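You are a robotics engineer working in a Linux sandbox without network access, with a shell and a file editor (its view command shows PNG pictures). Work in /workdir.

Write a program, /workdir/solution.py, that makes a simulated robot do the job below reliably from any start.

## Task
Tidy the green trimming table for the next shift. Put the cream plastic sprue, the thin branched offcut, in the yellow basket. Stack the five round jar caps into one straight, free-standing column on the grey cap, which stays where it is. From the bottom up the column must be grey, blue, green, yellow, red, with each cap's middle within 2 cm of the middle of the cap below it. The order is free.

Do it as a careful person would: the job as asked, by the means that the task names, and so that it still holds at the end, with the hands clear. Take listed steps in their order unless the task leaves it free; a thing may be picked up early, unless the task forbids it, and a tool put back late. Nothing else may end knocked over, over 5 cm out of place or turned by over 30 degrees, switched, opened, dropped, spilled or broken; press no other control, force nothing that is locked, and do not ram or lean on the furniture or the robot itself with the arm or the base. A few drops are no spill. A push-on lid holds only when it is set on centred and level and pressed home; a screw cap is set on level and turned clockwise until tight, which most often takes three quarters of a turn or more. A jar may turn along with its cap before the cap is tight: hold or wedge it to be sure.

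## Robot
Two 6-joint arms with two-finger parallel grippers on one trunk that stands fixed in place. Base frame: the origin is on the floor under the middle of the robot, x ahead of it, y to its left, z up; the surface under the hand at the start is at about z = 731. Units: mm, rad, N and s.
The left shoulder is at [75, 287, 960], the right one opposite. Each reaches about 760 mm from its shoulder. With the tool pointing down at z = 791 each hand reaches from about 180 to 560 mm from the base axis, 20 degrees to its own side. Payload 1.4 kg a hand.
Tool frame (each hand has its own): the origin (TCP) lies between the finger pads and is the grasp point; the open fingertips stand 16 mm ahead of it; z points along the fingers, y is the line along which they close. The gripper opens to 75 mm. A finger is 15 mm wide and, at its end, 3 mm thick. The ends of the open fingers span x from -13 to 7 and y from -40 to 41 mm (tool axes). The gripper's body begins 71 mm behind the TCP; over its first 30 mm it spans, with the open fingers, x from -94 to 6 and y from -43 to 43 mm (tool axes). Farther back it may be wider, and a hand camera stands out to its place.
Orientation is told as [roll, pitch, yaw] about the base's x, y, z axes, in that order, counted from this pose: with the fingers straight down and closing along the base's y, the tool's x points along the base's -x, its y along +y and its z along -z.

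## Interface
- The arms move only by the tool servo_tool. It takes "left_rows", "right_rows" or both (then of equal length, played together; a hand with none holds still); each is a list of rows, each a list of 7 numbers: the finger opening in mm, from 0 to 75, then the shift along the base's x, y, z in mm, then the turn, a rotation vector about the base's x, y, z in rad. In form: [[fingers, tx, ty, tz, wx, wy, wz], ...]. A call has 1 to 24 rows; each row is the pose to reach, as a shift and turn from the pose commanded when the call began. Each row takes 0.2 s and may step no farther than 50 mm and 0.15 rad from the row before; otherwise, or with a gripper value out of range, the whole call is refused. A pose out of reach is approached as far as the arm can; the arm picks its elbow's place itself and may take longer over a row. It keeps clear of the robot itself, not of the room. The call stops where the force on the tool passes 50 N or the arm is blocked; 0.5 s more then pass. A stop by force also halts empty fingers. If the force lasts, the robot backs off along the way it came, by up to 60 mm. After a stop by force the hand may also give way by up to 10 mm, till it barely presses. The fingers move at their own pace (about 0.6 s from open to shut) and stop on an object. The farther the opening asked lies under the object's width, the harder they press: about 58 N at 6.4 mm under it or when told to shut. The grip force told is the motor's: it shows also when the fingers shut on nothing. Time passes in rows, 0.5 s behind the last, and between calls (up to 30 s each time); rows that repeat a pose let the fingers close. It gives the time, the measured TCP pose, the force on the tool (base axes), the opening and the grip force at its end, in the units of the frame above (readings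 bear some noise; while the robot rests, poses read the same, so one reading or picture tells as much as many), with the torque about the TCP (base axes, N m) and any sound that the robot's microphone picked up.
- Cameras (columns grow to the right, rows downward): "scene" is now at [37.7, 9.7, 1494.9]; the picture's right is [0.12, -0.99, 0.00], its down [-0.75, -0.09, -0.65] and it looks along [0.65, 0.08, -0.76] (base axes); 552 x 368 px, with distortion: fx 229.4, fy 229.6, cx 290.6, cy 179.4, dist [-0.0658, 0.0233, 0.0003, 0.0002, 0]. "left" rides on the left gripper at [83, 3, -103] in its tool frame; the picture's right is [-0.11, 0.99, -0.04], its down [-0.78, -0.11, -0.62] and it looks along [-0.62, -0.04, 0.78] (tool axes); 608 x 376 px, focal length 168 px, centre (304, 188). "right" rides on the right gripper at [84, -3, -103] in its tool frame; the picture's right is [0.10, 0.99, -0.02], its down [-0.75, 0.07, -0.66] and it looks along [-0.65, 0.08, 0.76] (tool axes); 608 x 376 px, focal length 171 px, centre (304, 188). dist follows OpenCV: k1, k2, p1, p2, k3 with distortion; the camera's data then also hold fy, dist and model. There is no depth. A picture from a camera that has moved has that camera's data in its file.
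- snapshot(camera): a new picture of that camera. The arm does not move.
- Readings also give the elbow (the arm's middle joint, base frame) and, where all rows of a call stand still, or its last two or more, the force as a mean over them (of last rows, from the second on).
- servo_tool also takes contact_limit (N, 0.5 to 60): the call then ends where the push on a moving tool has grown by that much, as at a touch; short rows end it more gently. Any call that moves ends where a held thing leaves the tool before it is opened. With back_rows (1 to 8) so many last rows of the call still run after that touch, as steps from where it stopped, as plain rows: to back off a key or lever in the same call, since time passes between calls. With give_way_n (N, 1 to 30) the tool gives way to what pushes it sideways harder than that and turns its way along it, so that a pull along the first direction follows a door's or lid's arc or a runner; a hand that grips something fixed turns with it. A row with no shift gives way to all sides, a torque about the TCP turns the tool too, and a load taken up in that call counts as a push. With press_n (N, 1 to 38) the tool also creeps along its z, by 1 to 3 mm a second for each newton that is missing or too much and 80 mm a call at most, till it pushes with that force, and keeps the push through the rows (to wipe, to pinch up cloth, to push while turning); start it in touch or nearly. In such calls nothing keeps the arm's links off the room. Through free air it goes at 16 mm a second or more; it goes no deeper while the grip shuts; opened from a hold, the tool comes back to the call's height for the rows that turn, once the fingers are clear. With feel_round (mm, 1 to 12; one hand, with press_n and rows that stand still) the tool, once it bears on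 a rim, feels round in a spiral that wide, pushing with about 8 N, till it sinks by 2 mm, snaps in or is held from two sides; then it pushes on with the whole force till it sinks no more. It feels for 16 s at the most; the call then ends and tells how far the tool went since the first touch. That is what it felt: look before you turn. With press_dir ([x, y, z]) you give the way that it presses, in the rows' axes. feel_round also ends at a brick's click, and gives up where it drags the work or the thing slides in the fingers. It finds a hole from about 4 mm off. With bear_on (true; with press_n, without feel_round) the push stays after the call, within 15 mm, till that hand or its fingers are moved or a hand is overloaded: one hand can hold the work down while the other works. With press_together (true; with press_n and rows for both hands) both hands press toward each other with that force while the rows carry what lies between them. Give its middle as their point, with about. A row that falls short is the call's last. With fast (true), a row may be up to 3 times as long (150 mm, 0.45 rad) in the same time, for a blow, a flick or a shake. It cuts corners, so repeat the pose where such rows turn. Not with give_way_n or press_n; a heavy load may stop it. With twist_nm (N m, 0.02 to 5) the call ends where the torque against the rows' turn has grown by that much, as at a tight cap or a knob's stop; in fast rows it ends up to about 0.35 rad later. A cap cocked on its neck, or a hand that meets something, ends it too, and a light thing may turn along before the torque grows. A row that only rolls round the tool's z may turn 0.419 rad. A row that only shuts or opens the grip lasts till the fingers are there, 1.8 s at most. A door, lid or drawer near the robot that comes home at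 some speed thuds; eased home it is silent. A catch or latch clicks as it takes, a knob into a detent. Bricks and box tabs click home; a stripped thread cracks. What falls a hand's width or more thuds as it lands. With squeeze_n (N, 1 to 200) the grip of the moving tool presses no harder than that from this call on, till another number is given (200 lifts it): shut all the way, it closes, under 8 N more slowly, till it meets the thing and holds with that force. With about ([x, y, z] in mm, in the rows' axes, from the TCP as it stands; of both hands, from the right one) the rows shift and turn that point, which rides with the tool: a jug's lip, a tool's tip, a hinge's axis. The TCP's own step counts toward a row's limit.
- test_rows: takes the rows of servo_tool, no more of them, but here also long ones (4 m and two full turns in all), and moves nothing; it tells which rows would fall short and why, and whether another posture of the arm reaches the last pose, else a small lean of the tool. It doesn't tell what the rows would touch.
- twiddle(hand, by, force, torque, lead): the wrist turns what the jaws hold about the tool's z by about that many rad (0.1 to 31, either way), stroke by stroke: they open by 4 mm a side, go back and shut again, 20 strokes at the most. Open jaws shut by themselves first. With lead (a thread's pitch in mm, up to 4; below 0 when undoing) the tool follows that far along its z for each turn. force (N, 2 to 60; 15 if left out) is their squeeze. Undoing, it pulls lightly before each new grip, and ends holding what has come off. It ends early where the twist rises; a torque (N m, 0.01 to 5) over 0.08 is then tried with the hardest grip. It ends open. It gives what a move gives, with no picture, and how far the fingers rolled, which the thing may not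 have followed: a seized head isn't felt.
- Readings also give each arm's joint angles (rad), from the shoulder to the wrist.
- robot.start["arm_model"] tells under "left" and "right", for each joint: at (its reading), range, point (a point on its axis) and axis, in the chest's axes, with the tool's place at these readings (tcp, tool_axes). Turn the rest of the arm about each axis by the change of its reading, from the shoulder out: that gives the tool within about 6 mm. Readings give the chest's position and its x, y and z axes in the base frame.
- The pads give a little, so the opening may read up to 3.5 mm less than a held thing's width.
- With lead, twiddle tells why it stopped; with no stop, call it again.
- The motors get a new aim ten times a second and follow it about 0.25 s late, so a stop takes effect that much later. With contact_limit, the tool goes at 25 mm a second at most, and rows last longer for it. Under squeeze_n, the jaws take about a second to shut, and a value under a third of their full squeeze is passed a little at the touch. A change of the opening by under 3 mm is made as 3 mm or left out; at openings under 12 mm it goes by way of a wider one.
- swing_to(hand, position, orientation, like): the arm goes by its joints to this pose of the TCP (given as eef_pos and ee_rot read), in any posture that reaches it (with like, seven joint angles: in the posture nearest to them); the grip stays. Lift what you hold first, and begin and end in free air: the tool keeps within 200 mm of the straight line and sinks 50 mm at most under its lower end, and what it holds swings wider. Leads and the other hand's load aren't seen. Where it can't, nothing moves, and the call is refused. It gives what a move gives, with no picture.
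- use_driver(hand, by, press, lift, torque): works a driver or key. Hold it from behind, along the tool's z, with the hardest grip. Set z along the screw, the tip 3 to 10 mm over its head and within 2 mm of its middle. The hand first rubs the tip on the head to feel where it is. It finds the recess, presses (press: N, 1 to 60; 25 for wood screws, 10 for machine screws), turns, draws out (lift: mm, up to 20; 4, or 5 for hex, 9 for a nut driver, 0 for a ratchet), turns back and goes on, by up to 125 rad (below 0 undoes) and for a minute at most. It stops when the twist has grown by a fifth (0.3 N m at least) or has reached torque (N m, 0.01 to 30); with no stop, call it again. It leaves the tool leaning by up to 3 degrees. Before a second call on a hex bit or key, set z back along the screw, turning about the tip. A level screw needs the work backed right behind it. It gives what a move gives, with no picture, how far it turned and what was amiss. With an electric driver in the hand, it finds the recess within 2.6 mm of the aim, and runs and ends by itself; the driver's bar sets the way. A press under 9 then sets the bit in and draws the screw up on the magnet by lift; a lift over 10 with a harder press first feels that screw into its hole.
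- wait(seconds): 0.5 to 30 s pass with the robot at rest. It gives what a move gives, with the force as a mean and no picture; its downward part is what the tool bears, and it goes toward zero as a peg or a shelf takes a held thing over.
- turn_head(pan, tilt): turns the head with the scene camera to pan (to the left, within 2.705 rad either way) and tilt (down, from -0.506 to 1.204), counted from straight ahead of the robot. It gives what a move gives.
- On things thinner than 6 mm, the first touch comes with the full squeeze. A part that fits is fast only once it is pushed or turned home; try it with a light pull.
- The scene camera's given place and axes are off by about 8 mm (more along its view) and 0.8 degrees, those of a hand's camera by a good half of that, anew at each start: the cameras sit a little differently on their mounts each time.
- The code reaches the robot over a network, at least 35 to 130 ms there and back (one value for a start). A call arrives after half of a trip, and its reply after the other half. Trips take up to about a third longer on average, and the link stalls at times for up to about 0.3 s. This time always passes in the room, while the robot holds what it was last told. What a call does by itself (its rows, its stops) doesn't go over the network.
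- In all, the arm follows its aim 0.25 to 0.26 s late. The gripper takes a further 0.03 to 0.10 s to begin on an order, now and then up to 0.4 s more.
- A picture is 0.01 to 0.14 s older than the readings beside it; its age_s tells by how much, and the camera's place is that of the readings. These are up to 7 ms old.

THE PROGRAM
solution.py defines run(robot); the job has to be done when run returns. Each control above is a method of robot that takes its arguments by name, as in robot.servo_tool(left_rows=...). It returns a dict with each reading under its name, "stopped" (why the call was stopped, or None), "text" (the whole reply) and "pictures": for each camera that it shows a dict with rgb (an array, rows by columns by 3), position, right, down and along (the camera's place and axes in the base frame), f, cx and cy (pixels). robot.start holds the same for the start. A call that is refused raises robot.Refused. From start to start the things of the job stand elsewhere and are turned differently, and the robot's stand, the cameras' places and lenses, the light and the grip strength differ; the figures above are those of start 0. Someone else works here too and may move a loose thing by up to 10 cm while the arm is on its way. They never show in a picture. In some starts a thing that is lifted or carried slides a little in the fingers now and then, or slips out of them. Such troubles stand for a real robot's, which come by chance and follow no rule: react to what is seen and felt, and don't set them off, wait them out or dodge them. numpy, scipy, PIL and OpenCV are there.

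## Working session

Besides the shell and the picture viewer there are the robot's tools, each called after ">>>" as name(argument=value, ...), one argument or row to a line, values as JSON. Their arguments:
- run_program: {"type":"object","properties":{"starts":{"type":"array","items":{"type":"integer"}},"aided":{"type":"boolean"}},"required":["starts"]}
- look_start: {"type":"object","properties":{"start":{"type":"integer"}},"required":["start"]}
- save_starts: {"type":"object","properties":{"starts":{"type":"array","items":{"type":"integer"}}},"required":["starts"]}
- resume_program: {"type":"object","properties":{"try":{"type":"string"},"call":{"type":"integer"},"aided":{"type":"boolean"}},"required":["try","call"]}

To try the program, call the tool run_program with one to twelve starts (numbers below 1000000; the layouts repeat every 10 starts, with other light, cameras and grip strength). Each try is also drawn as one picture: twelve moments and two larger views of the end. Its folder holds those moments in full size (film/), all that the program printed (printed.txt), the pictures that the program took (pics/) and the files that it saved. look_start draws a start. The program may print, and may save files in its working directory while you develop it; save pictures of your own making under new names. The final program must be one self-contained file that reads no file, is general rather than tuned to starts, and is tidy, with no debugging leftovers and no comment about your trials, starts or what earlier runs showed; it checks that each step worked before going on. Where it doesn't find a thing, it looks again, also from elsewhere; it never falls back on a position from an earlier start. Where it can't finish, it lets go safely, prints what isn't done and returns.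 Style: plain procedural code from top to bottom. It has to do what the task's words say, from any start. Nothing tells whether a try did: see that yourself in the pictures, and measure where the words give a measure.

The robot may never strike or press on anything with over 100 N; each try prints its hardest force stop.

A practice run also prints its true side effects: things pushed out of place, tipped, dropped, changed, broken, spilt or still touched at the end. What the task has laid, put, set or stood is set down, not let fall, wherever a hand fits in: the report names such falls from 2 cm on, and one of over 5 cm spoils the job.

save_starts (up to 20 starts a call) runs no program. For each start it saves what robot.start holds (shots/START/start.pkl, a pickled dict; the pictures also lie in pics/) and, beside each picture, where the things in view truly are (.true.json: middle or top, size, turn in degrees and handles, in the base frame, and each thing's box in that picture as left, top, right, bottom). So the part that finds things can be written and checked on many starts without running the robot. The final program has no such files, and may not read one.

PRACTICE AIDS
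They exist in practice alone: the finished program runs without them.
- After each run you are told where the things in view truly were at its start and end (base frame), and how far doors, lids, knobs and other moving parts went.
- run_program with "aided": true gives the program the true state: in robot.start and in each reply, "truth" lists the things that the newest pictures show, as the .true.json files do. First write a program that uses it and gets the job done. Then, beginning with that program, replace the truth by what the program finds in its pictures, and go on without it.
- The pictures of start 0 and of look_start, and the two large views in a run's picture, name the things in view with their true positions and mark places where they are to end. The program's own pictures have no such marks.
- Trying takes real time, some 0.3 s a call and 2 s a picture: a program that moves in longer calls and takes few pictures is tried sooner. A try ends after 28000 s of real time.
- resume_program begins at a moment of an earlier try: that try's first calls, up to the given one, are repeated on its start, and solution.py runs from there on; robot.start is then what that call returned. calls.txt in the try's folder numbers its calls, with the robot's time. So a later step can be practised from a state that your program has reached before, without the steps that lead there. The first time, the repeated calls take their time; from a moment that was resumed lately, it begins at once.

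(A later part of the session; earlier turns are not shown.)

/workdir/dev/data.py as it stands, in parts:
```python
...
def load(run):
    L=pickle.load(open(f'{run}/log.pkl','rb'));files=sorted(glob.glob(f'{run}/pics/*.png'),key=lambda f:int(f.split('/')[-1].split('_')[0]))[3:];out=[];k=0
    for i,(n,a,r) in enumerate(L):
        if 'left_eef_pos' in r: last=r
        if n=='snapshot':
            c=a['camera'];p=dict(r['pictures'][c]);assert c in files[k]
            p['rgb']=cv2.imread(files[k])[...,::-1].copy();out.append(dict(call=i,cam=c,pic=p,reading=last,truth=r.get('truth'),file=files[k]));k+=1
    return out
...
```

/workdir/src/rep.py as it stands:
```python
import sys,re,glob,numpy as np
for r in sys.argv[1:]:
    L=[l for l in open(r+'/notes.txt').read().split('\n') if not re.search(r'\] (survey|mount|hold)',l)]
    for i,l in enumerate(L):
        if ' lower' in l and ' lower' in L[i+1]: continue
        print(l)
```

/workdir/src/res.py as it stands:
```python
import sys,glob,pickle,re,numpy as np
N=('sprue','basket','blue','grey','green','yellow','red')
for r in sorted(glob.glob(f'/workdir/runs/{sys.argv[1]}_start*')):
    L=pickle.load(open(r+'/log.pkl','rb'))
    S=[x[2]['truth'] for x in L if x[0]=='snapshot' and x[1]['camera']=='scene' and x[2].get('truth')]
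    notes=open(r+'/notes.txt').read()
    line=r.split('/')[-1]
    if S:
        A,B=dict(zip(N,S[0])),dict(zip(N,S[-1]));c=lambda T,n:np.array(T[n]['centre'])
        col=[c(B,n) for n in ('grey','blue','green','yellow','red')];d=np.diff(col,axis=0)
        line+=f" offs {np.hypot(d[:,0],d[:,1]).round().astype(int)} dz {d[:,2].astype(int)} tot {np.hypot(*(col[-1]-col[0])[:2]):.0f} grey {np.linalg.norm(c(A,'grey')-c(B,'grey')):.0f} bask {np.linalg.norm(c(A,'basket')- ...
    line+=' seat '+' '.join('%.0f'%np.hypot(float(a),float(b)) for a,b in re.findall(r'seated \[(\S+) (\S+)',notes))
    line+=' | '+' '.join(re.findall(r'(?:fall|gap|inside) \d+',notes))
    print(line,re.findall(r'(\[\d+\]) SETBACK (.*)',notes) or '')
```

>>> run_program(
  starts=[17,18,19,20,21,22,23,24,25,26,27,28],
  aided=true,
)

```text
start 17: the program ran to its end; ended at 609 s after 351 calls; force stops 0; side effects: none; picture: runs/010_start17/film.png
truly, at the start (base frame, mm): sprue middle [478.0, -283.0, 754.0], turned 125.0 degrees; runner basket middle [717.0, -58.0, 758.0], turned -134.0 degrees; jar closure middle [570.0, 99.0, 740.0], turned -160.0 degrees; jar closure middle [458.0, -2.0, 740.0], turned 90.0 degrees; jar closure middle [408.0, -84.0, 740.0], turned 169.0 degrees; jar closure middle [296.0, -233.0, 740.0], turned -37.0 degrees; jar closure middle [442.0, -193.0, 740.0], turned 172.0 degrees; work sheet clipboard middle [599.0, -493.0, 1030.0], turned -141.0 degrees; first piece clipboard middle [410.0, -648.0, 1031.0], turned -141.0 degrees
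truly, at the end (base frame, mm): sprue middle [695.0, -78.0, 757.0], turned 137.0 degrees; runner basket middle [717.0, -58.0, 758.0], turned -134.0 degrees; jar closure middle [456.0, -2.0, 757.0], turned -174.0 degrees; jar closure middle [458.0, -2.0, 740.0], turned 90.0 degrees; jar closure middle [456.0, -1.0, 774.0], turned 180.0 degrees; jar closure middle [296.0, -233.0, 740.0], turned -37.0 degrees; jar closure middle [442.0, -193.0, 740.0], turned 172.0 degrees; first piece clipboard middle [410.0, -648.0, 1031.0], turned -141.0 degrees; work sheet clipboard middle [599.0, -493.0, 1030.0], turned -141.0 degrees; table two lamp switch middle [291.0, -693.0, 791.0], turned to 0.0 degrees (shut 0.0, open 90.0)
truly, parts that move: table two lamp switch turns from 0 (shut) to 90 (open) degrees: 0 at the start, 0 to 0 on the way, 0 at the end
Looking again: something is in the way at the yellow cap
Looking again: something is in the way at the yellow cap
Looking again: something is in the way at the yellow cap
Looking again: something is in the way at the yellow cap
Looking again: something is in the way at the yellow cap
Looking again: something is in the way at the yellow cap
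Looking again: something is in the way at the yellow cap
Looking again: something is in the way at the yellow cap
Looking again: something is in the way at the yellow cap
Looking again: something is in the way at the yellow cap
Looking again: something is in the way at the yellow cap
Looking again: something is in the way at the yellow cap
Looking again: something is in the way at the yellow cap
Looking again: something is in the way at the yellow cap
Looking again: something is in the way at the yellow cap
Looking again: something is in the way at the yellow cap
Not done: only 3 of the 5 caps are stacked.

start 18: the program ran to its end; ended at 528 s after 321 calls; force stops 0; side effects: runner basket was pushed out of place; picture: runs/010_start18/film.png
truly, at the start (base frame, mm): sprue middle [564.0, -85.0, 726.0], turned 150.0 degrees; runner basket middle [692.0, 64.0, 731.0], turned 156.0 degrees; jar closure middle [501.0, 178.0, 711.0], turned 76.0 degrees; jar closure middle [478.0, 30.0, 711.0], turned -39.0 degrees; jar closure middle [364.0, 60.0, 711.0], turned 46.0 degrees; jar closure middle [315.0, -14.0, 711.0], turned 103.0 degrees; jar closure middle [408.0, -189.0, 711.0], turned -108.0 degrees; work sheet clipboard middle [648.0, -347.0, 989.0], turned -129.0 degrees
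truly, at the end (base frame, mm): sprue middle [705.0, 180.0, 729.0], turned 175.0 degrees; runner basket middle [733.0, 153.0, 731.0], turned 127.0 degrees; jar closure middle [478.0, 28.0, 727.0], turned 42.0 degrees; jar closure middle [478.0, 30.0, 711.0], turned -39.0 degrees; jar closure middle [479.0, 30.0, 744.0], turned 51.0 degrees; jar closure middle [480.0, 29.0, 760.0], turned 125.0 degrees; jar closure middle [408.0, -189.0, 711.0], turned -108.0 degrees; first piece clipboard middle [494.0, -534.0, 989.0], turned -129.0 degrees; table two lamp switch middle [387.0, -601.0, 760.0], turned to 0.0 degrees (shut 0.0, open 90.0); work sheet clipboard middle [648.0, -347.0, 989.0], turned -129.0 degrees
truly, parts that move: table two lamp switch turns from 0 (shut) to 90 (open) degrees: 0 at the start, 0 to 0 on the way, 0 at the end
e measured one
Looking again: the right hand was stopped: stopped in row 3 (right hand): the arm was blocked; the commanded pose is now the measured one
Looking again: the right hand was stopped: stopped in row 3 (right hand): the arm was blocked; the commanded pose is now the measured one
Looking again: the right hand was stopped: stopped in row 12 (right hand): the arm was blocked; the commanded pose is now the measured one
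Looking again: the right hand was stopped: stopped in row 3 (right hand): the arm was blocked; the commanded pose is now the measured one
Looking again: the right hand was stopped: stopped in row 3 (right hand): the arm was blocked (forearm on something outside); the commanded pose is now the measured one
Looking again: the right hand was stopped: stopped in row 4 (right hand): the arm was blocked; the commanded pose is now the measured one
Looking again: the right hand was stopped: stopped in row 12 (right hand): the arm was blocked; the commanded pose is now the measured one
Looking again: the right hand was stopped: stopped in row 2 (right hand): the arm was blocked; the commanded pose is now the measured one
Looking again: the right hand was stopped: stopped in row 2 (right hand): the arm was blocked; the commanded pose is now the measured one
Looking again: the right hand was stopped: stopped in row 4 (right hand): the arm was blocked; the commanded pose is now the measured one
Looking again: the right hand was stopped: stopped in row 11 (right hand): the arm was blocked; the commanded pose is now the measured one
Looking again: the right hand was stopped: stopped in row 11 (right hand): the arm was blocked; the commanded pose is now the measured one
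Looking again: the right hand was stopped: stopped in row 3 (right hand): the arm was blocked (forearm on something outside); the commanded pose is now the measured one
Looking again: the right hand was stopped: stopped in row 12 (right hand): the arm was blocked; the commanded pose is now the measured one
Looking again: the right hand was stopped: stopped in row 11 (right hand): the arm was blocked; the commanded pose is now the measured one
Looking again: the right hand was stopped: stopped in row 3 (right hand): the arm was blocked; the commanded pose is now the measured one
Not done: only 4 of the 5 caps are stacked.
Not done: the hands are not clear, since the right hand was stopped: stopped in row 2 (right hand): the arm was blocked; the commanded pose is now the measured one.

start 19: the program ran to its end; ended at 466 s after 296 calls; force stops 0; side effects: none; picture: runs/010_start19/film.png
truly, at the start (base frame, mm): sprue middle [583.0, -203.0, 753.0], turned 16.0 degrees; runner basket middle [709.0, -16.0, 760.0], turned 105.0 degrees; jar closure middle [565.0, 119.0, 740.0], turned 112.0 degrees; jar closure middle [422.0, 42.0, 740.0], turned 64.0 degrees; jar closure middle [422.0, -152.0, 740.0], turned 124.0 degrees; jar closure middle [402.0, -45.0, 740.0], turned 56.0 degrees; jar closure middle [266.0, -198.0, 740.0], turned 168.0 degrees; work sheet clipboard middle [584.0, -482.0, 1031.0], turned -142.0 degrees
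truly, at the end (base frame, mm): sprue middle [718.0, -53.0, 756.0], turned 22.0 degrees; runner basket middle [709.0, -16.0, 760.0], turned 105.0 degrees; jar closure middle [418.0, 39.0, 757.0], turned 97.0 degrees; jar closure middle [422.0, 43.0, 739.0], turned 64.0 degrees; jar closure middle [418.0, 40.0, 774.0], turned 143.0 degrees; jar closure middle [418.0, 39.0, 791.0], turned 62.0 degrees; jar closure middle [417.0, 42.0, 809.0], turned -161.0 degrees; first piece clipboard middle [385.0, -639.0, 1031.0], turned -142.0 degrees; work sheet clipboard middle [584.0, -482.0, 1031.0], turned -142.0 degrees; table two lamp switch middle [260.0, -682.0, 791.0], turned to 0.0 degrees (shut 0.0, open 90.0)
truly, parts that move: table two lamp switch turns from 0 (shut) to 90 (open) degrees: 0 at the start, 0 to 0 on the way, 0 at the end
Looking again: something is in the way at the red cap
Looking again: something is in the way at the red cap
Looking again: something is in the way at the red cap

start 20: the program ran to its end; ended at 324 s after 208 calls; force stops 0; side effects: none; picture: runs/010_start20/film.png
truly, at the start (base frame, mm): sprue middle [558.0, -78.0, 754.0], turned 54.0 degrees; runner basket middle [734.0, 93.0, 760.0], turned -153.0 degrees; jar closure middle [644.0, 265.0, 739.0], turned -88.0 degrees; jar closure middle [485.0, 84.0, 739.0], turned 20.0 degrees; jar closure middle [404.0, -54.0, 739.0], turned 145.0 degrees; jar closure middle [294.0, -106.0, 739.0], turned 61.0 degrees; jar closure middle [407.0, -180.0, 739.0], turned -119.0 degrees
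truly, at the end (base frame, mm): sprue middle [713.0, 89.0, 756.0], turned 96.0 degrees; runner basket middle [734.0, 93.0, 760.0], turned -153.0 degrees; jar closure middle [483.0, 84.0, 757.0], turned -112.0 degrees; jar closure middle [485.0, 84.0, 739.0], turned 20.0 degrees; jar closure middle [483.0, 83.0, 774.0], turned 163.0 degrees; jar closure middle [483.0, 82.0, 791.0], turned 90.0 degrees; jar closure middle [481.0, 83.0, 809.0], turned -95.0 degrees; first piece clipboard middle [509.0, -571.0, 1031.0], turned -134.0 degrees
truly, parts that move: table two lamp switch turns from 0 (shut) to 90 (open) degrees: 0 at the start, 0 to 0 on the way, 0 at the end

start 21: the program ran to its end; ended at 324 s after 207 calls; force stops 0; side effects: none; picture: runs/010_start21/film.png
truly, at the start (base frame, mm): sprue middle [523.0, -43.0, 745.0], turned 58.0 degrees; runner basket middle [749.0, 110.0, 749.0], turned 110.0 degrees; jar closure middle [533.0, 204.0, 729.0], turned 27.0 degrees; jar closure middle [539.0, 65.0, 729.0], turned -7.0 degrees; jar closure middle [419.0, -35.0, 729.0], turned 4.0 degrees; jar closure middle [358.0, -92.0, 729.0], turned -110.0 degrees; jar closure middle [343.0, -207.0, 729.0], turned -59.0 degrees; work sheet clipboard middle [666.0, -370.0, 1018.0], turned -133.0 degrees
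truly, at the end (base frame, mm): sprue middle [734.0, 132.0, 748.0], turned 91.0 degrees; runner basket middle [749.0, 110.0, 749.0], turned 110.0 degrees; jar closure middle [539.0, 64.0, 746.0], turned 12.0 degrees; jar closure middle [539.0, 64.0, 729.0], turned -6.0 degrees; jar closure middle [540.0, 64.0, 763.0], turned 21.0 degrees; jar closure middle [540.0, 66.0, 780.0], turned -83.0 degrees; jar closure middle [539.0, 71.0, 797.0], turned -25.0 degrees; first piece clipboard middle [495.0, -555.0, 1018.0], turned -133.0 degrees; table two lamp switch middle [379.0, -618.0, 779.0], turned to 0.0 degrees (shut 0.0, open 90.0); work sheet clipboard middle [666.0, -370.0, 1018.0], turned -133.0 degrees
truly, parts that move: table two lamp switch turns from 0 (shut) to 90 (open) degrees: 0 at the start, 0 to 0 on the way, 0 at the end

start 22: the program ran to its end; ended at 315 s after 216 calls; force stops 0; side effects: none; picture: runs/010_start22/film.png
truly, at the start (base frame, mm): sprue middle [579.0, -69.0, 794.0], turned -68.0 degrees; runner basket middle [791.0, 105.0, 797.0], turned 40.0 degrees; jar closure middle [584.0, 273.0, 779.0], turned -165.0 degrees; jar closure middle [508.0, 114.0, 779.0], turned 110.0 degrees; jar closure middle [453.0, 185.0, 779.0], turned -64.0 degrees; jar closure middle [267.0, -41.0, 779.0], turned -37.0 degrees; jar closure middle [417.0, -70.0, 779.0], turned 158.0 degrees
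truly, at the end (base frame, mm): sprue middle [758.0, 89.0, 797.0], turned -53.0 degrees; runner basket middle [790.0, 105.0, 797.0], turned 40.0 degrees; jar closure middle [506.0, 114.0, 797.0], turned 174.0 degrees; jar closure middle [508.0, 114.0, 779.0], turned 110.0 degrees; jar closure middle [504.0, 114.0, 815.0], turned -70.0 degrees; jar closure middle [502.0, 117.0, 833.0], turned -4.0 degrees; jar closure middle [500.0, 119.0, 851.0], turned 172.0 degrees; table two lamp switch middle [420.0, -571.0, 832.0], turned to 0.0 degrees (shut 0.0, open 90.0); first piece clipboard middle [529.0, -503.0, 1082.0], turned -131.0 degrees
truly, parts that move: table two lamp switch turns from 0 (shut) to 90 (open) degrees: 0 at the start, 0 to 0 on the way, 0 at the end
Looking again: the left hand does not see the red cap where it was

start 23: the program ran to its end; ended at 381 s after 241 calls; force stops 0; side effects: none; picture: runs/010_start23/film.png
truly, at the start (base frame, mm): sprue middle [474.0, -56.0, 744.0], turned 61.0 degrees; runner basket middle [695.0, -11.0, 751.0], turned -33.0 degrees; jar closure middle [542.0, 157.0, 731.0], turned 75.0 degrees; jar closure middle [487.0, 95.0, 731.0], turned 72.0 degrees; jar closure middle [358.0, -21.0, 731.0], turned 161.0 degrees; jar closure middle [346.0, -96.0, 731.0], turned -21.0 degrees; jar closure middle [441.0, -209.0, 731.0], turned -49.0 degrees
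truly, at the end (base frame, mm): sprue middle [659.0, 3.0, 747.0], turned 54.0 degrees; runner basket middle [695.0, -11.0, 751.0], turned -33.0 degrees; jar closure middle [485.0, 96.0, 747.0], turned 67.0 degrees; jar closure middle [487.0, 95.0, 731.0], turned 72.0 degrees; jar closure middle [483.0, 98.0, 765.0], turned 171.0 degrees; jar closure middle [483.0, 99.0, 782.0], turned 7.0 degrees; jar closure middle [486.0, 98.0, 799.0], turned -19.0 degrees; first piece clipboard middle [550.0, -577.0, 1018.0], turned -129.0 degrees; table two lamp switch middle [441.0, -647.0, 781.0], turned to 0.0 degrees (shut 0.0, open 90.0)
truly, parts that move: table two lamp switch turns from 0 (shut) to 90 (open) degrees: 0 at the start, 0 to 0 on the way, 0 at the end
Looking again: the fingers have missed the sprue
Looking again: the left hand does not see the green cap where it was

start 24: the program ran to its end; ended at 354 s after 220 calls; force stops 0; side effects: none; picture: runs/010_start24/film.png
truly, at the start (base frame, mm): sprue middle [483.0, -199.0, 756.0], turned -84.0 degrees; runner basket middle [775.0, 137.0, 761.0], turned 20.0 degrees; jar closure middle [484.0, 189.0, 742.0], turned -70.0 degrees; jar closure middle [585.0, 91.0, 742.0], turned 147.0 degrees; jar closure middle [474.0, 40.0, 742.0], turned -143.0 degrees; jar closure middle [334.0, -23.0, 742.0], turned 116.0 degrees; jar closure middle [376.0, -99.0, 742.0], turned 53.0 degrees; table two lamp switch middle [426.0, -613.0, 792.0], turned to 0.0 degrees (shut 0.0, open 90.0); first piece clipboard middle [538.0, -546.0, 1030.0], turned -131.0 degrees
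truly, at the end (base frame, mm): sprue middle [753.0, 139.0, 759.0], turned -42.0 degrees; runner basket middle [775.0, 137.0, 761.0], turned 20.0 degrees; jar closure middle [585.0, 91.0, 759.0], turned -76.0 degrees; jar closure middle [585.0, 91.0, 742.0], turned 147.0 degrees; jar closure middle [586.0, 93.0, 776.0], turned -134.0 degrees; jar closure middle [590.0, 93.0, 793.0], turned 143.0 degrees; jar closure middle [589.0, 94.0, 810.0], turned 85.0 degrees; first piece clipboard middle [538.0, -546.0, 1030.0], turned -131.0 degrees
truly, parts that move: table two lamp switch turns from 0 (shut) to 90 (open) degrees: 0 at the start, 0 to 0 on the way, 0 at the end
Looking again: the left hand does not see the red cap where it was

start 25: the program ran to its end; ended at 336 s after 219 calls; force stops 0; side effects: none; picture: runs/010_start25/film.png
truly, at the start (base frame, mm): sprue middle [486.0, 7.0, 734.0], turned -91.0 degrees; runner basket middle [522.0, 247.0, 740.0], turned 45.0 degrees; jar closure middle [270.0, 1.0, 720.0], turned -175.0 degrees; jar closure middle [306.0, 86.0, 720.0], turned -26.0 degrees; jar closure middle [363.0, -24.0, 720.0], turned 37.0 degrees; jar closure middle [404.0, -253.0, 720.0], turned 112.0 degrees; jar closure middle [305.0, -122.0, 720.0], turned 2.0 degrees; work sheet clipboard middle [780.0, -189.0, 1005.0], turned -89.0 degrees
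truly, at the end (base frame, mm): sprue middle [511.0, 236.0, 737.0], turned -61.0 degrees; runner basket middle [522.0, 247.0, 740.0], turned 45.0 degrees; jar closure middle [306.0, 88.0, 737.0], turned -162.0 degrees; jar closure middle [307.0, 85.0, 720.0], turned -26.0 degrees; jar closure middle [306.0, 89.0, 754.0], turned 41.0 degrees; jar closure middle [307.0, 90.0, 771.0], turned 162.0 degrees; jar closure middle [304.0, 94.0, 788.0], turned 20.0 degrees

start 26: the program ran to its end; ended at 339 s after 220 calls; force stops 0; side effects: none; picture: runs/010_start26/film.png
truly, at the start (base frame, mm): sprue middle [458.0, -98.0, 765.0], turned -100.0 degrees; runner basket middle [731.0, 45.0, 772.0], turned -71.0 degrees; jar closure middle [583.0, 153.0, 751.0], turned -32.0 degrees; jar closure middle [470.0, 116.0, 751.0], turned -144.0 degrees; jar closure middle [413.0, 28.0, 751.0], turned -145.0 degrees; jar closure middle [347.0, -66.0, 751.0], turned -62.0 degrees; jar closure middle [437.0, -224.0, 751.0], turned -178.0 degrees
truly, at the end (base frame, mm): sprue middle [709.0, 79.0, 768.0], turned -64.0 degrees; runner basket middle [731.0, 45.0, 772.0], turned -71.0 degrees; jar closure middle [467.0, 119.0, 768.0], turned -42.0 degrees; jar closure middle [470.0, 116.0, 751.0], turned -144.0 degrees; jar closure middle [467.0, 120.0, 786.0], turned -132.0 degrees; jar closure middle [467.0, 121.0, 804.0], turned -35.0 degrees; jar closure middle [465.0, 120.0, 822.0], turned -144.0 degrees; first piece clipboard middle [522.0, -569.0, 1049.0], turned -132.0 degrees; table two lamp switch middle [408.0, -633.0, 803.0], turned to -0.0 degrees (shut 0.0, open 90.0)
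truly, parts that move: table two lamp switch turns from 0 (shut) to 90 (open) degrees: -0 at the start, -0 to -0 on the way, -0 at the end

start 27: the program ran to its end; ended at 661 s after 358 calls; force stops 0; side effects: none; picture: runs/010_start27/film.png
truly, at the start (base frame, mm): sprue middle [478.0, -283.0, 754.0], turned 125.0 degrees; runner basket middle [717.0, -58.0, 758.0], turned -134.0 degrees; jar closure middle [570.0, 99.0, 740.0], turned -160.0 degrees; jar closure middle [458.0, -2.0, 740.0], turned 90.0 degrees; jar closure middle [408.0, -84.0, 740.0], turned 169.0 degrees; jar closure middle [296.0, -233.0, 740.0], turned -37.0 degrees; jar closure middle [442.0, -193.0, 740.0], turned 172.0 degrees; work sheet clipboard middle [599.0, -493.0, 1030.0], turned -141.0 degrees; first piece clipboard middle [410.0, -648.0, 1031.0], turned -141.0 degrees
truly, at the end (base frame, mm): sprue middle [696.0, -77.0, 757.0], turned 141.0 degrees; runner basket middle [717.0, -58.0, 758.0], turned -134.0 degrees; jar closure middle [457.0, -2.0, 757.0], turned -177.0 degrees; jar closure middle [459.0, -2.0, 740.0], turned 90.0 degrees; jar closure middle [456.0, -1.0, 774.0], turned 180.0 degrees; jar closure middle [296.0, -233.0, 740.0], turned -37.0 degrees; jar closure middle [442.0, -193.0, 740.0], turned 172.0 degrees; first piece clipboard middle [410.0, -648.0, 1031.0], turned -141.0 degrees; work sheet clipboard middle [599.0, -493.0, 1030.0], turned -141.0 degrees; table two lamp switch middle [291.0, -693.0, 791.0], turned to 0.0 degrees (shut 0.0, open 90.0)
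truly, parts that move: table two lamp switch turns from 0 (shut) to 90 (open) degrees: 0 at the start, 0 to 0 on the way, 0 at the end
Looking again: something is in the way at the yellow cap
Looking again: something is in the way at the yellow cap
Looking again: something is in the way at the yellow cap
Looking again: something is in the way at the yellow cap
Looking again: something is in the way at the yellow cap
Looking again: something is in the way at the yellow cap
Looking again: something is in the way at the yellow cap
Looking again: something is in the way at the yellow cap
Looking again: something is in the way at the yellow cap
Looking again: something is in the way at the yellow cap
Looking again: something is in the way at the yellow cap
Looking again: something is in the way at the yellow cap
Looking again: something is in the way at the yellow cap
Looking again: something is in the way at the yellow cap
Looking again: something is in the way at the yellow cap
Looking again: something is in the way at the yellow cap
Not done: only 3 of the 5 caps are stacked.

start 28: the program ran to its end; ended at 534 s after 334 calls; force stops 0; side effects: runner basket was pushed out of place; picture: runs/010_start28/film.png
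truly, at the start (base frame, mm): sprue middle [564.0, -86.0, 726.0], turned 150.0 degrees; runner basket middle [692.0, 63.0, 731.0], turned 156.0 degrees; jar closure middle [501.0, 178.0, 711.0], turned 76.0 degrees; jar closure middle [478.0, 30.0, 711.0], turned -39.0 degrees; jar closure middle [364.0, 59.0, 711.0], turned 46.0 degrees; jar closure middle [315.0, -15.0, 711.0], turned 103.0 degrees; jar closure middle [408.0, -189.0, 711.0], turned -108.0 degrees; work sheet clipboard middle [648.0, -347.0, 989.0], turned -129.0 degrees; first piece clipboard middle [494.0, -534.0, 989.0], turned -129.0 degrees
truly, at the end (base frame, mm): sprue middle [821.0, 225.0, 729.0], turned 176.0 degrees; runner basket middle [828.0, 172.0, 731.0], turned 87.0 degrees; jar closure middle [480.0, 29.0, 727.0], turned 71.0 degrees; jar closure middle [478.0, 29.0, 711.0], turned -39.0 degrees; jar closure middle [484.0, 31.0, 744.0], turned 51.0 degrees; jar closure middle [486.0, 31.0, 760.0], turned 120.0 degrees; jar closure middle [482.0, 29.0, 777.0], turned -90.0 degrees; first piece clipboard middle [494.0, -534.0, 989.0], turned -129.0 degrees; table two lamp switch middle [387.0, -601.0, 760.0], turned to 0.0 degrees (shut 0.0, open 90.0); work sheet clipboard middle [648.0, -347.0, 989.0], turned -129.0 degrees
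truly, parts that move: table two lamp switch turns from 0 (shut) to 90 (open) degrees: 0 at the start, 0 to 0 on the way, 0 at the end
Looking again: the right hand was stopped: stopped in row 10 (right hand): the arm was blocked; the commanded pose is now the measured one
Looking again: the left hand does not see the blue cap where it was
Looking again: the left hand does not see the basket where it was
Looking again: the left hand does not see the basket where it was
Looking again: the right hand was stopped: stopped in row 4 (right hand): the arm was blocked (forearm on something outside); the commanded pose is now the measured one
Looking again: the right hand was stopped: stopped in row 19 (right hand): the arm was blocked; the commanded pose is now the measured one
```

```bash
cd /workdir/src && python res.py 010 | cut -c1-260; grep -n -A32 'plan yellow' ../runs/010_start17/notes.txt | grep -v survey | head -24; python rep.py ../runs/010_start28 | head -20
```

```text
010_start17 offs [  2   1 282 151] dz [ 17  17 -34   0] tot 192 grey 0 bask 0 spr [-22 -20  -1] seat 1 1 | gap 22 inside 26 fall 2 [('[154]', 'something is in the way at the yellow cap'), ('[163]', 'something is in the way at the yellow cap'), ('[172]', 'somet
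010_start18 offs [  2   2   1 230] dz [ 16  17  16 -49] tot 230 grey 0 bask 98 spr [-28  27  -2] seat 2 1 2 | gap 22 inside 26 fall 5 [('[2]', 'the right hand was stopped: stopped in row 11 (right hand): the arm was blocked; the commanded pose is now the measu
010_start19 offs [6 1 1 3] dz [18 17 17 18] tot 5 grey 1 bask 0 spr [  9 -37  -4] seat 1 8 0 1 1 | gap 21 inside 32 fall 9 [('[223]', 'something is in the way at the red cap'), ('[232]', 'something is in the way at the red cap'), ('[241]', 'something is in the
010_start20 offs [2 1 1 2] dz [18 17 17 18] tot 4 grey 0 bask 0 spr [-21  -4  -4] seat 2 1 2 1 | gap 20 inside 28 fall 15 
010_start21 offs [0 1 2 5] dz [17 17 17 17] tot 7 grey 1 bask 0 spr [-15  22  -1] seat 1 1 2 1 | gap 21 inside 31 fall 12 
010_start22 offs [2 2 4 3] dz [18 18 18 18] tot 9 grey 0 bask 1 spr [-32 -16   0] seat 1 1 1 2 | gap 19 inside 27 fall 21 [('[10]', 'the left hand does not see the red cap where it was')]
010_start23 offs [2 3 1 3] dz [16 18 17 17] tot 3 grey 0 bask 0 spr [-36  14  -4] seat 2 2 0 3 | gap 22 inside 33 fall 5 [('[33]', 'the fingers have missed the sprue'), ('[127]', 'the left hand does not see the green cap where it was')]
010_start24 offs [0 2 4 1] dz [17 17 17 17] tot 5 grey 0 bask 0 spr [-22   2  -2] seat 0 2 2 2 | gap 19 inside 25 fall 10 [('[10]', 'the left hand does not see the red cap where it was')]
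010_start25 offs [3 1 1 5] dz [17 17 17 17] tot 9 grey 1 bask 0 spr [-11 -11  -3] seat 1 2 1 2 | gap 25 inside 29 fall 3 
010_start26 offs [4 1 1 2] dz [17 18 18 18] tot 6 grey 0 bask 0 spr [-22  34  -4] seat 3 1 0 0 | gap 20 inside 32 fall 11 
010_start27 offs [  2   1 282 151] dz [ 17  17 -34   0] tot 192 grey 1 bask 0 spr [-21 -19  -1] seat 1 1 | gap 22 inside 26 fall 3 [('[151]', 'something is in the way at the yellow cap'), ('[161]', 'something is in the way at the yellow cap'), ('[170]', 'somet
010_start28 offs [2 4 2 4] dz [16 17 16 17] tot 4 grey 1 bask 174 spr [-7 53 -2] seat 3 3 1 1 | gap 25 inside 26 fall 3 gap 18 inside 29 fall 24 [('[2]', 'the right hand was stopped: stopped in row 10 (right hand): the arm was blocked; the commanded pose is no
202:[147] plan yellow right tilt 20.0 100.0
203-[149] sight yellow [299.6 -231.2 728.0] off [-2.9 -1.8 1.6] lean [0.0 -0.0 -0.0] q 84.4
204-[151] sight yellow [300.1 -231.1 728.2] off [0.5 0.1 0.2] lean [-0.2 -0.0 0.1] q 83.5
205-[152]    lower [3.9 -1.0 -43.7] lag 2.7 pushed 0.0
206-[153]    lower [3.9 -1.0 -43.7] lag 17.7 pushed 15.0
207-[154]    lower [3.9 -1.0 -43.7] lag 32.7 pushed 30.0
208-[154] SETBACK something is in the way at the yellow cap
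216-[158] in basket 14.2
217-[158] column 3 3 3.0
218:[158] plan yellow right tilt 20.0 100.0
219-[160] sight yellow [298.4 -231.3 728.3] off [-4.0 -1.9 1.9] lean [-0.1 -0.2 0.0] q 83.3
220-[162] sight yellow [299.6 -231.8 728.2] off [1.2 -0.5 -0.1] lean [0.2 0.0 -0.1] q 84.6
221-[163]    lower [10.0 -0.9 -71.1] lag 29.9 pushed 0.0
222-[163] SETBACK something is in the way at the yellow cap
230-[167] in basket 14.0
231-[167] column 3 3 3.2
232:[167] plan yellow right tilt 20.0 100.0
233-[169] sight yellow [299.2 -231.2 728.0] off [-3.1 -1.9 1.6] lean [-0.1 -0.2 0.0] q 83.3
234-[171] sight yellow [299.7 -231.5 728.8] off [0.6 -0.3 0.8] lean [0.0 -0.1 -0.0] q 82.3
235-[172]    lower [8.4 -2.4 -71.3] lag 30.9 pushed 0.0
236-[172] SETBACK something is in the way at the yellow cap
244-[176] in basket 13.9
245-[176] column 3 3 3.0
246:[176] plan yellow right tilt 20.0 100.0
[2] SETBACK the right hand was stopped: stopped in row 10 (right hand): the arm was blocked; the commanded pose is now the measured one
[5] sprue left 620.4 45.7 44.0
[7] sight blue [518.7 172.8 699.2] off [45.5 -2.7 -35.8] lean [0.1 0.5 -0.0] q 86.4
[9] sight blue [507.9 171.6 700.9] off [-10.8 -1.2 1.7] lean [1.1 1.3 -0.4] q 84.2
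[11] sight blue [509.8 170.0 693.0] off [1.9 -1.6 -7.9] lean [0.0 -0.0 -0.0] q 0.0
[11] SETBACK the left hand does not see the blue cap where it was
[15] sprue left 620.4 45.6 44.0
[17] sight red [411.7 -213.2 704.4] off [32.8 -42.1 -30.6] lean [-0.4 0.8 0.2] q 85.0
[19] sight red [409.2 -210.3 709.1] off [-2.5 2.9 4.8] lean [0.1 0.1 -0.1] q 82.7
[21] sight red [408.5 -209.5 709.2] off [-0.7 0.8 0.0] lean [-0.3 0.9 0.1] q 83.1
[25] offset left [17.4 -32.5 0.0] lean [0.7 3.6 -0.1]
[27] sprue right 669.0 50.0 46.0
[29] sight blue [434.0 136.7 696.9] off [17.7 -2.2 -12.3] lean [-0.1 -0.3 0.1] q 81.0
[31] sight blue [433.0 136.1 699.7] off [-1.0 -0.5 2.8] lean [-0.8 0.7 0.3] q 78.9
[33] sight blue [433.2 135.7 701.4] off [0.3 -0.4 1.7] lean [-0.1 0.7 0.0] q 68.3
[37] offset right [17.0 -3.1 -7.8] lean [-1.0 1.2 0.4]
[39] sprue left 669.5 50.0 46.0
[41] sight sprue [556.0 -92.6 719.6] off [-7.6 17.6 10.5] lean [0.1 -0.1 -0.1] q 57.8
[43] sight sprue [558.6 -90.3 719.3] off [2.6 2.3 -0.3] lean [0.1 0.0 -0.1] q 57.4
[52]    lower [-0.1 -0.5 -1.0] lag -9.4 pushed 0.0
```

View /workdir/runs/010_start18/film.png

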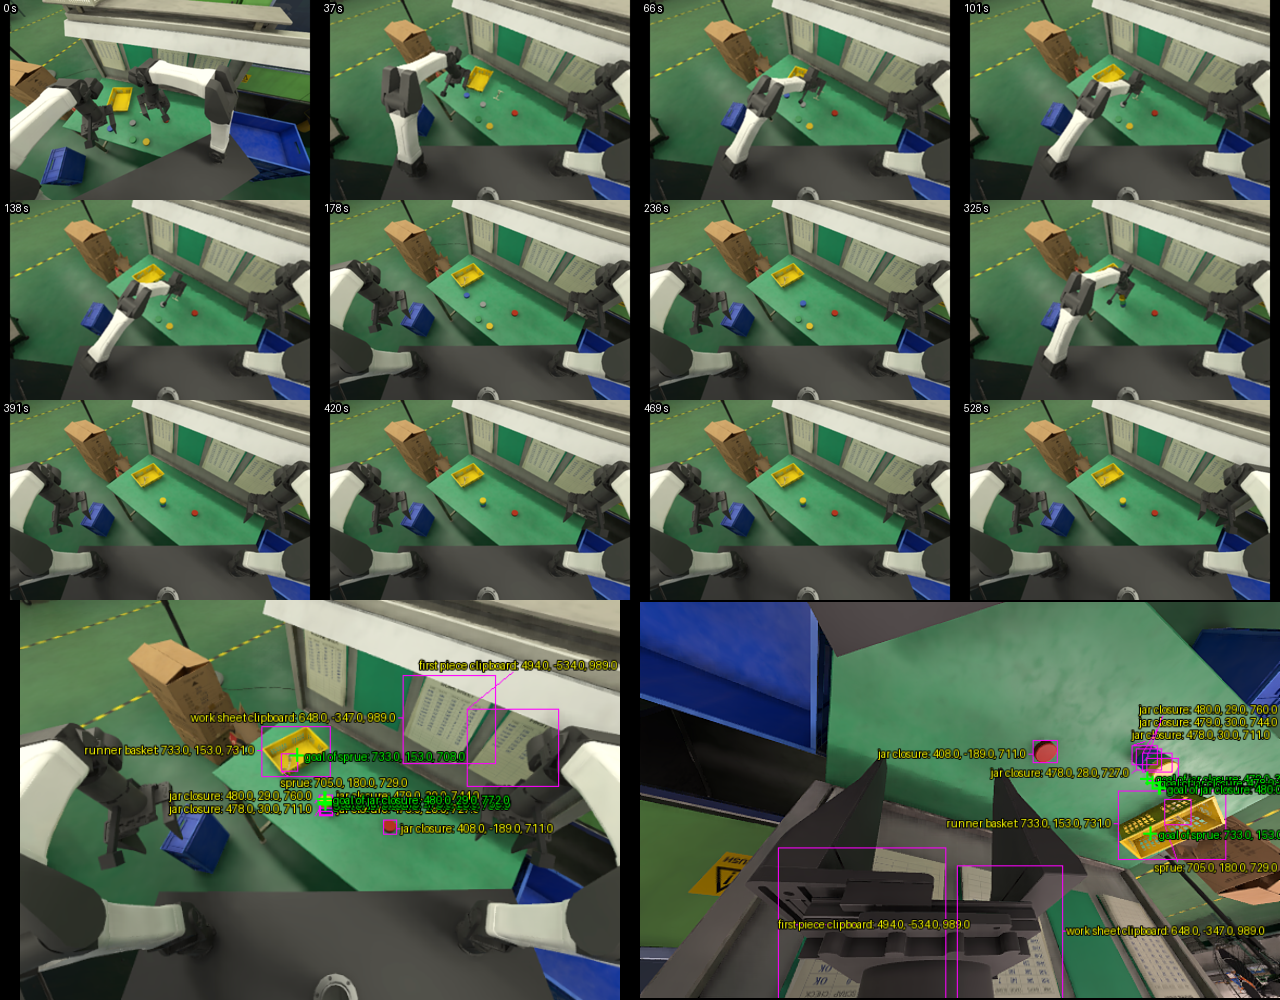

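```bash
cd /workdir/src && cat > moved.py <<'E'
import sys,pickle,numpy as np
N=('sprue','basket','blue','grey','green','yellow','red')
for r in sys.argv[2:]:
    L=pickle.load(open(r+'/log.pkl','rb'));prev={};print(r)
    for i,(n,a,x) in enumerate(L):
        if 'left_eef_pos' in x: last=x
        T=x.get('truth')
        if T and len(T)>=7:
            for nm,t in zip(N,T):
                if nm not in sys.argv[1]: continue
                c=np.array(t['centre'])
                if nm in prev and np.linalg.norm(c-prev[nm][1])>3: print(' ',prev[nm][0],'->',i,n,nm,prev[nm][1],c,t['yaw'],t.get('tilt'),'L',np.round(last['left_eef_pos']),'R',np.round(last['right_eef_pos']),last['time'])
                prev[nm]=(i,c)
E
python moved.py basket ../runs/010_start18 ../runs/010_start28; python - <<'E'
import pickle,numpy as np
for s in (18,28):
    L=pickle.load(open(f'/workdir/runs/010_start{s}/log.pkl','rb'));k=0
    print(L[0][2]['right_eef_pos'],L[0][2]['right_elbow'])
    for i,(n,a,x) in enumerate(L):
        if x.get('stopped') and k<7: k+=1;print(i,x['stopped'][:75],x['right_eef_pos'],x['right_elbow'],x['right_ft_force'])
E
grep -n SETBACK ../runs/010_start18/notes.txt | cut -c1-110 | head -8; python rep.py ../runs/010_start28 | sed -n 21,50p
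```

```text
../runs/010_start18
  44 -> 45 servo_tool basket [692.  64. 731.] [715. 129. 741.] 133.0 11 L [589.  94. 832.] R [ 218. -367. 1001.] 86.7
  45 -> 46 servo_tool basket [715. 129. 741.] [718. 129. 742.] 134.0 12 L [592.  93. 833.] R [ 218. -367. 1001.] 87.6
  47 -> 48 servo_tool basket [718. 129. 742.] [722. 143. 731.] 131.0 0 L [591.  96. 867.] R [ 218. -367. 1001.] 90.3
  81 -> 82 servo_tool basket [723. 143. 731.] [733. 153. 731.] 127.0 0 L [610. 162. 822.] R [ 218. -367. 1001.] 146.1
../runs/010_start28
  55 -> 56 servo_tool basket [692.  63. 731.] [709. 121. 737.] 132.0 7 L [570.  95. 822.] R [ 224. -371. 1000.] 111.4
  58 -> 59 servo_tool basket [709. 122. 737.] [703. 119. 731.] 131.0 0 L [571.  98. 862.] R [ 224. -371. 1000.] 114.9
  90 -> 91 servo_tool basket [703. 119. 731.] [713. 156. 737.] 113.0 6 L [580. 143. 816.] R [ 223. -371. 1001.] 168.7
  92 -> 93 servo_tool basket [713. 156. 737.] [708. 154. 731.] 113.0 0 L [580. 144. 864.] R [ 223. -371. 1001.] 171.4
  121 -> 122 servo_tool basket [708. 154. 731.] [715. 176. 734.] 102.0 4 L [585. 172. 815.] R [ 223. -371. 1001.] 222.6
  123 -> 124 servo_tool basket [715. 176. 734.] [714. 176. 738.] 102.0 7 L [585. 172. 823.] R [ 223. -371. 1001.] 225.8
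  124 -> 125 servo_tool basket [714. 176. 738.] [807. 177. 748.] 88.0 19 L [690. 187. 845.] R [ 223. -371. 1001.] 227.4
  126 -> 127 servo_tool basket [807. 178. 746.] [822. 175. 740.] 87.0 9 L [700. 180. 825.] R [ 223. -371. 1001.] 229.9
  127 -> 128 servo_tool basket [822. 175. 740.] [824. 172. 733.] 88.0 2 L [698. 173. 811.] R [ 223. -371. 1001.] 231.3
[314.7, -110.2, 977.9] [145.9, -245.0, 1211.0]
2 stopped in row 11 (right hand): the arm was blocked; the commanded pose is  [235.9, -356.3, 996.0] [39.0, -293.0, 1221.0] [-1.0, 0.1, -0.5]
3 stopped in row 2 (right hand): the arm was blocked; the commanded pose is n [221.1, -362.5, 1000.5] [38.1, -290.9, 1220.1] [-0.2, 0.4, -0.1]
224 stopped in row 11 (right hand): the arm was blocked; the commanded pose is  [254.3, -350.3, 972.4] [47.2, -297.1, 1222.0] [-0.9, 0.6, -0.6]
225 stopped in row 3 (right hand): the arm was blocked; the commanded pose is n [240.9, -354.9, 977.4] [44.9, -295.1, 1221.9] [-1.1, -0.3, -0.4]
226 stopped in row 3 (right hand): the arm was blocked; the commanded pose is n [212.2, -358.4, 997.0] [43.0, -294.0, 1220.9] [0.4, 1.1, 0.9]
237 stopped in row 12 (right hand): the arm was blocked; the commanded pose is  [238.7, -355.6, 979.4] [45.9, -296.0, 1222.0] [-1.9, -0.1, -0.7]
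238 stopped in row 3 (right hand): the arm was blocked; the commanded pose is n [229.2, -356.7, 984.2] [43.9, -295.0, 1221.0] [-0.3, 0.7, -0.6]
[295.1, -154.3, 985.4] [115.9, -271.1, 1221.0]
2 stopped in row 10 (right hand): the arm was blocked; the commanded pose is  [225.4, -359.0, 1000.0] [38.8, -292.0, 1221.0] [-0.7, 0.7, 0.3]
289 stopped in row 4 (right hand): the arm was blocked (forearm on something ou [227.3, -369.0, 996.4] [33.0, -289.0, 1218.9] [-1.6, 0.6, -0.9]
331 stopped in row 19 (right hand): the arm was blocked; the commanded pose is  [221.4, -364.5, 998.1] [39.1, -291.9, 1220.1] [0.5, 1.1, -0.9]
1:[2] SETBACK the right hand was stopped: stopped in row 11 (right hand): the arm was blocked; the commanded p
2:[3] SETBACK the right hand was stopped: stopped in row 2 (right hand): the arm was blocked; the commanded po
17:[12] SETBACK the left hand does not see the blue cap where it was
64:[47] SETBACK the left hand does not see the basket where it was
273:[224] SETBACK the right hand was stopped: stopped in row 11 (right hand): the arm was blocked; the command
274:[225] SETBACK the right hand was stopped: stopped in row 3 (right hand): the arm was blocked; the commande
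275:[226] SETBACK the right hand was stopped: stopped in row 3 (right hand): the arm was blocked; the commande
291:[237] SETBACK the right hand was stopped: stopped in row 12 (right hand): the arm was blocked; the command
[53] picked [30.6 0.7 30.1]
[54] lift 6
[58] load [23.5 -1.4 46.2] off [14.7 -7.7 -5.9] up [-2.2 0.2] q 45.9
[58] sight basket [722.4 30.4 712.9] off [32.0 -2.8 3.7] lean [-0.3 0.2 0.3] q 12.1
[58] SETBACK the left hand does not see the basket where it was
[68]    lower [-0.2 0.2 -1.4] lag -9.5 pushed 0.0
[73] sprue left 654.7 50.0 46.0
[75] sight sprue [549.0 -78.9 718.7] off [-6.8 17.3 9.5] lean [0.2 -0.0 -0.2] q 59.7
[77] sight sprue [551.5 -77.1 718.0] off [2.5 1.8 -0.7] lean [0.4 0.1 -0.4] q 58.6
[88]    lower [-0.7 0.3 -0.3] lag -5.9 pushed 0.0
[89] picked [26.1 -0.3 28.9]
[92] load [20.9 -0.4 39.4] off [10.4 -3.9 -3.5] up [-0.8 -0.8] q 45.4
[92] sight basket [718.6 121.0 729.5] off [15.6 32.9 20.3] lean [-0.1 -3.7 0.1] q 13.9
[92] SETBACK the left hand does not see the basket where it was
[102]    lower [-0.4 0.5 -3.0] lag -7.9 pushed 2.0
[107] sprue left 644.9 49.2 46.0
[109] sight sprue [543.1 -68.3 719.1] off [-8.6 17.2 9.9] lean [0.2 -0.1 -0.2] q 56.9
[111] sight sprue [545.6 -65.6 719.0] off [2.5 2.8 -0.2] lean [0.1 -0.1 -0.1] q 53.4
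[119]    lower [0.4 0.0 -1.2] lag -10.2 pushed 0.0
[120] picked [30.8 0.6 30.3]
[123] load [24.0 -0.2 46.5] off [15.7 -4.5 -6.4] up [-1.6 -1.6] q 46.7
[123] sight basket [719.9 156.8 719.7] off [12.4 34.3 10.6] lean [0.5 -1.8 -0.5] q 29.2
[123] drop gap 25.7 inside 26.2 reach 36.4 fall 3.8 air 0.0 tilt 48.0 yaw 0.0 0 6000
[123] lift 6
[136]    lower [0.4 0.1 -0.2] lag -10.4 pushed 0.0
[142] sprue left 735.5 50.0 48.0
[144] sight sprue [698.2 170.2 719.6] off [-13.5 25.7 10.4] lean [-0.1 -0.2 0.2] q 51.9
[146] sight sprue [698.0 174.8 719.3] off [-0.2 4.7 -0.2] lean [0.2 -0.3 -0.2] q 58.1
[155]    lower [-0.9 0.3 -2.2] lag -6.9 pushed 2.0
[156] picked [27.8 0.1 28.5]
```

```bash
cd /workdir/src && cat > lag.py <<'E'
import sys,glob,pickle,numpy as np
for r in sorted(glob.glob(f'/workdir/runs/{sys.argv[1]}_start*')):
    L=pickle.load(open(r+'/log.pkl','rb'));aim={h:np.array(L[0][2][h+'_eef_pos']) for h in('left','right')};E={h:[] for h in aim}
    for i,(n,a,x) in enumerate(L):
        if n!='servo_tool': continue
        h='left' if 'left_rows' in a else 'right';d=np.array(a[h+'_rows'][-1][1:4]);aim[h]=aim[h]+d
        if x['stopped']:
            for g in (aim if len(sys.argv)>2 else [h]): aim[g]=np.array(x[g+'_eef_pos'])
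        elif np.linalg.norm(d)>20: E[h].append(x[h+'_eef_pos']-aim[h])
    print(r[-7:],*[f'{h} z {np.percentile(np.array(e)[:,2],[0,20,50,100]).round()} xy {np.hypot(*np.array(e)[:,:2].T).max():.0f}' for h,e in E.items() if len(e)>3])
E
python lag.py 010; python lag.py 010 both | grep -E 'start[12]8'; python - <<'E'
import pickle,numpy as np
L=pickle.load(open(f'/workdir/runs/010_start17/log.pkl','rb'))
for i in (148,150,153,161): print(i,L[i][2]['stopped'],L[i][2]['right_joint angles'],L[i][2]['right_eef_pos'],[l for l in L[i][2]['text'].split('\n') if not l.startswith(('left_','right_','time','chest','head','tru'))][:2])
print([j['range'] for j in L[0][2]['arm_model']['right']['joints']] if 'joints' in L[0][2]['arm_model']['right'] else L[0][2]['arm_model']['right'])
L=pickle.load(open(f'/workdir/runs/010_start19/log.pkl','rb'))
for i in (217,219,222,223): print(i,L[i][2].get('right_joint angles'),L[i][2].get('right_eef_pos'),[l for l in L[i][2]['text'].split('\n') if not l.startswith(('left_','right_','time','chest','head','tru'))][:2])
L=pickle.load(open(f'/workdir/runs/010_start18/log.pkl','rb'))
for i in range(1,6): print(i,L[i][2].get('left_eef_pos'))
E
cat ../dev/kin.py
```

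```text
start17 left z [-12. -10.  -3.   5.] xy 5 right z [-13.  26.  29.  37.] xy 10
start18 left z [-15. -11.  -3.  11.] xy 5 right z [-8. -3. -0.  4.] xy 24
start19 left z [-12.  -9.  -1.   5.] xy 5 right z [-16.  -7.   2. 137.] xy 93
start20 left z [-16. -10.  -3.   8.] xy 6
start21 left z [-14. -10.  -2.   7.] xy 6
start22 left z [-15. -10.  -1.   8.] xy 5
start23 left z [-11.  -9.  -3.   7.] xy 6 right z [-17.  -7.  -0.   6.] xy 5
start24 left z [-17.  -8.  -0.   7.] xy 5
start25 left z [-10.  -6.  -2.   6.] xy 5 right z [-10.  -5.  -1.   3.] xy 4
start26 left z [-17.  -9.  -2.   7.] xy 5 right z [-11.  -5.   1.   6.] xy 5
start27 left z [-13. -10.  -3.   5.] xy 6 right z [-15.  22.  26.  32.] xy 7
start28 left z [-29. -25. -14.  37.] xy 23 right z [-12.  -5.  -0.   5.] xy 17
start18 left z [-14. -11.  -2.  11.] xy 6 right z [-8. -3. -0.  4.] xy 24
start28 left z [-28. -24. -13.  38.] xy 23 right z [-12.  -5.  -0.   5.] xy 17
148 None [0.33, -0.084, 0.0, 2.628, 0.209, 1.637, 0.033] [285.8, -232.8, 815.4] ["right joints allow a turn about the tool's z of: [2.094, -1.745]"]
150 None [0.328, 0.044, 0.0, 2.646, 0.063, 1.637, 0.03] [293.2, -230.9, 790.9] ["right joints allow a turn about the tool's z of: [0.0, -1.92]"]
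153 None [0.328, 0.044, 0.0, 2.646, 0.063, 1.637, 0.03] [293.2, -231.1, 790.9] ["right hand out of reach, approached as far as the arm can: row 1 (row 1: the arm would meet the robot's body; short by 4.0 mm and 0.0 rad)", "right joints allow a turn about the tool's z of: [0.0, -2.094]"]
161 None [0.337, -0.091, 0.0, 2.611, 0.234, 1.642, 0.035] [287.6, -231.6, 819.8] ["right joints allow a turn about the tool's z of: [2.094, -1.745]"]
{'at': [0.10926, 0.20385, 0.0, 1.61059, 1.32331, 1.56539, 0.10821], 'range': [[-2.58309, 3.01942], [-1.53589, 2.05949], [0.0, 0.0], [0.03491, 3.05433], [-1.53589, 1.53589], [0.03491, 3.10669], [-2.05949, 2.05949]], 'point': [[60.0, -300.0, -40.9], [79.9, -297.8, 0.0], [79.9, -297.8, 0.0], [133.0, -292.0, 258.5], [383.7, -264.4, 257.7], [423.3, -260.1, 183.8], [384.1, -264.2, 148.4]], 'axis': [[0.0, 0.0, 1.0], [-0.1091, 0.994, 0.0], [0.0, 0.0, 0.0], [-0.1091, 0.994, 0.0], [-0.1091, 0.994, 0.0], [-0.994, -0.1091, -0.0039], [0.0033, 0.0058, -1.0]], 'slides': [False, False, False, False, False, False, False], 'tcp': [340.6, -263.5, 17.2], 'tool_axes': [[-1.0, -0.001, -0.0033], [-0.001, 1.0, 0.0058], [0.0033, 0.0058, -1.0]]}
217 [-0.482, -0.204, 0.0, 1.925, 1.367, 1.515, -0.023] [229.3, -379.1, 999.0] []
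219 [-0.049, -0.382, 0.0, 2.391, 0.918, 1.464, -0.033] [237.4, -292.5, 912.2] ["right hand out of reach, approached as far as the arm can: row 7 (row 7: the arm would meet the robot's body; short by 35.0 mm and 0.14 rad)", "right joints allow a turn about the tool's z of: [2.094, -2.094]"]
222 None None ['taken']
223 [-0.045, -0.384, 0.0, 2.398, 0.904, 1.466, -0.03] [238.9, -292.1, 910.4] ["right joints allow a turn about the tool's z of: [2.269, -2.269]"]
1 [230.8, 381.1, 999.5]
2 [231.2, 381.1, 999.3]
3 [231.2, 381.0, 999.3]
4 [231.2, 380.9, 999.3]
5 [231.2, 381.0, 999.3]
import numpy as np,pickle
from scipy.spatial.transform import Rotation as Rot
def rodr(a,t):
    a=np.asarray(a,float); K=np.array([[0,-a[2],a[1]],[a[2],0,-a[0]],[-a[1],a[0],0]])
    return np.eye(3)+np.sin(t)*K+(1-np.cos(t))*K@K
J=[0,1,3,4,5,6]
def fk(m,q):
    R=np.eye(3);t=np.zeros(3);P=[];A=[]
    for j in J:
        a=np.array(m['axis'][j]);a=a/np.linalg.norm(a);p=np.array(m['point'][j])
        P.append(R@p+t);A.append(R@a)
        Q=rodr(a,q[j]-m['at'][j])
        t=t+R@(p-Q@p);R=R@Q
    off=np.array([0,0,960.])
    return R@m['tcp']+t+off,R@np.array(m['tool_axes']).T,np.array(P)+off,np.array(A)
def ik(m,p,R,q0=None):
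    q=np.array(m['at'] if q0 is None else q0,float);lo,hi=np.array(m['range']).T
    for i in range(60):
        x,Q,P,A=fk(m,q)
        e=np.r_[p-x,200*Rot.from_matrix(R@Q.T).as_rotvec()]
        if np.linalg.norm(e)<.2:break
        Jm=np.r_[np.cross(A,x-P).T,200*A.T]
        d=np.linalg.solve(Jm.T@Jm+100*np.eye(6),Jm.T@e)
        d*=min(1,.4/abs(d).max())
        q[J]+=d;q=np.clip(q,lo,hi)
    return q,np.linalg.norm(e)
DOWN=np.diag([-1.,1,-1])
def orient(yaw,tilt): return rodr([0,0,1],yaw)@rodr([0,1,0],-tilt)@DOWN
if __name__=='__main__':
    d=pickle.load(open('../shots/0/start.pkl','rb'));m=d['arm_model']['left']
    print(fk(m,m['at']))
    for z in (715,740,780,850,900):
      for tilt in (0,10,20,30,40,50,60,75):
        ok=[]
        for r in range(100,800,10):
            q,e=ik(m,np.array([60+r,300,z]),orient(0,np.radians(tilt)))
            if e<1: ok.append((r,q))
        print(z,tilt,ok[0][0],ok[-1][0],np.round(ok[-1][1],2))
```

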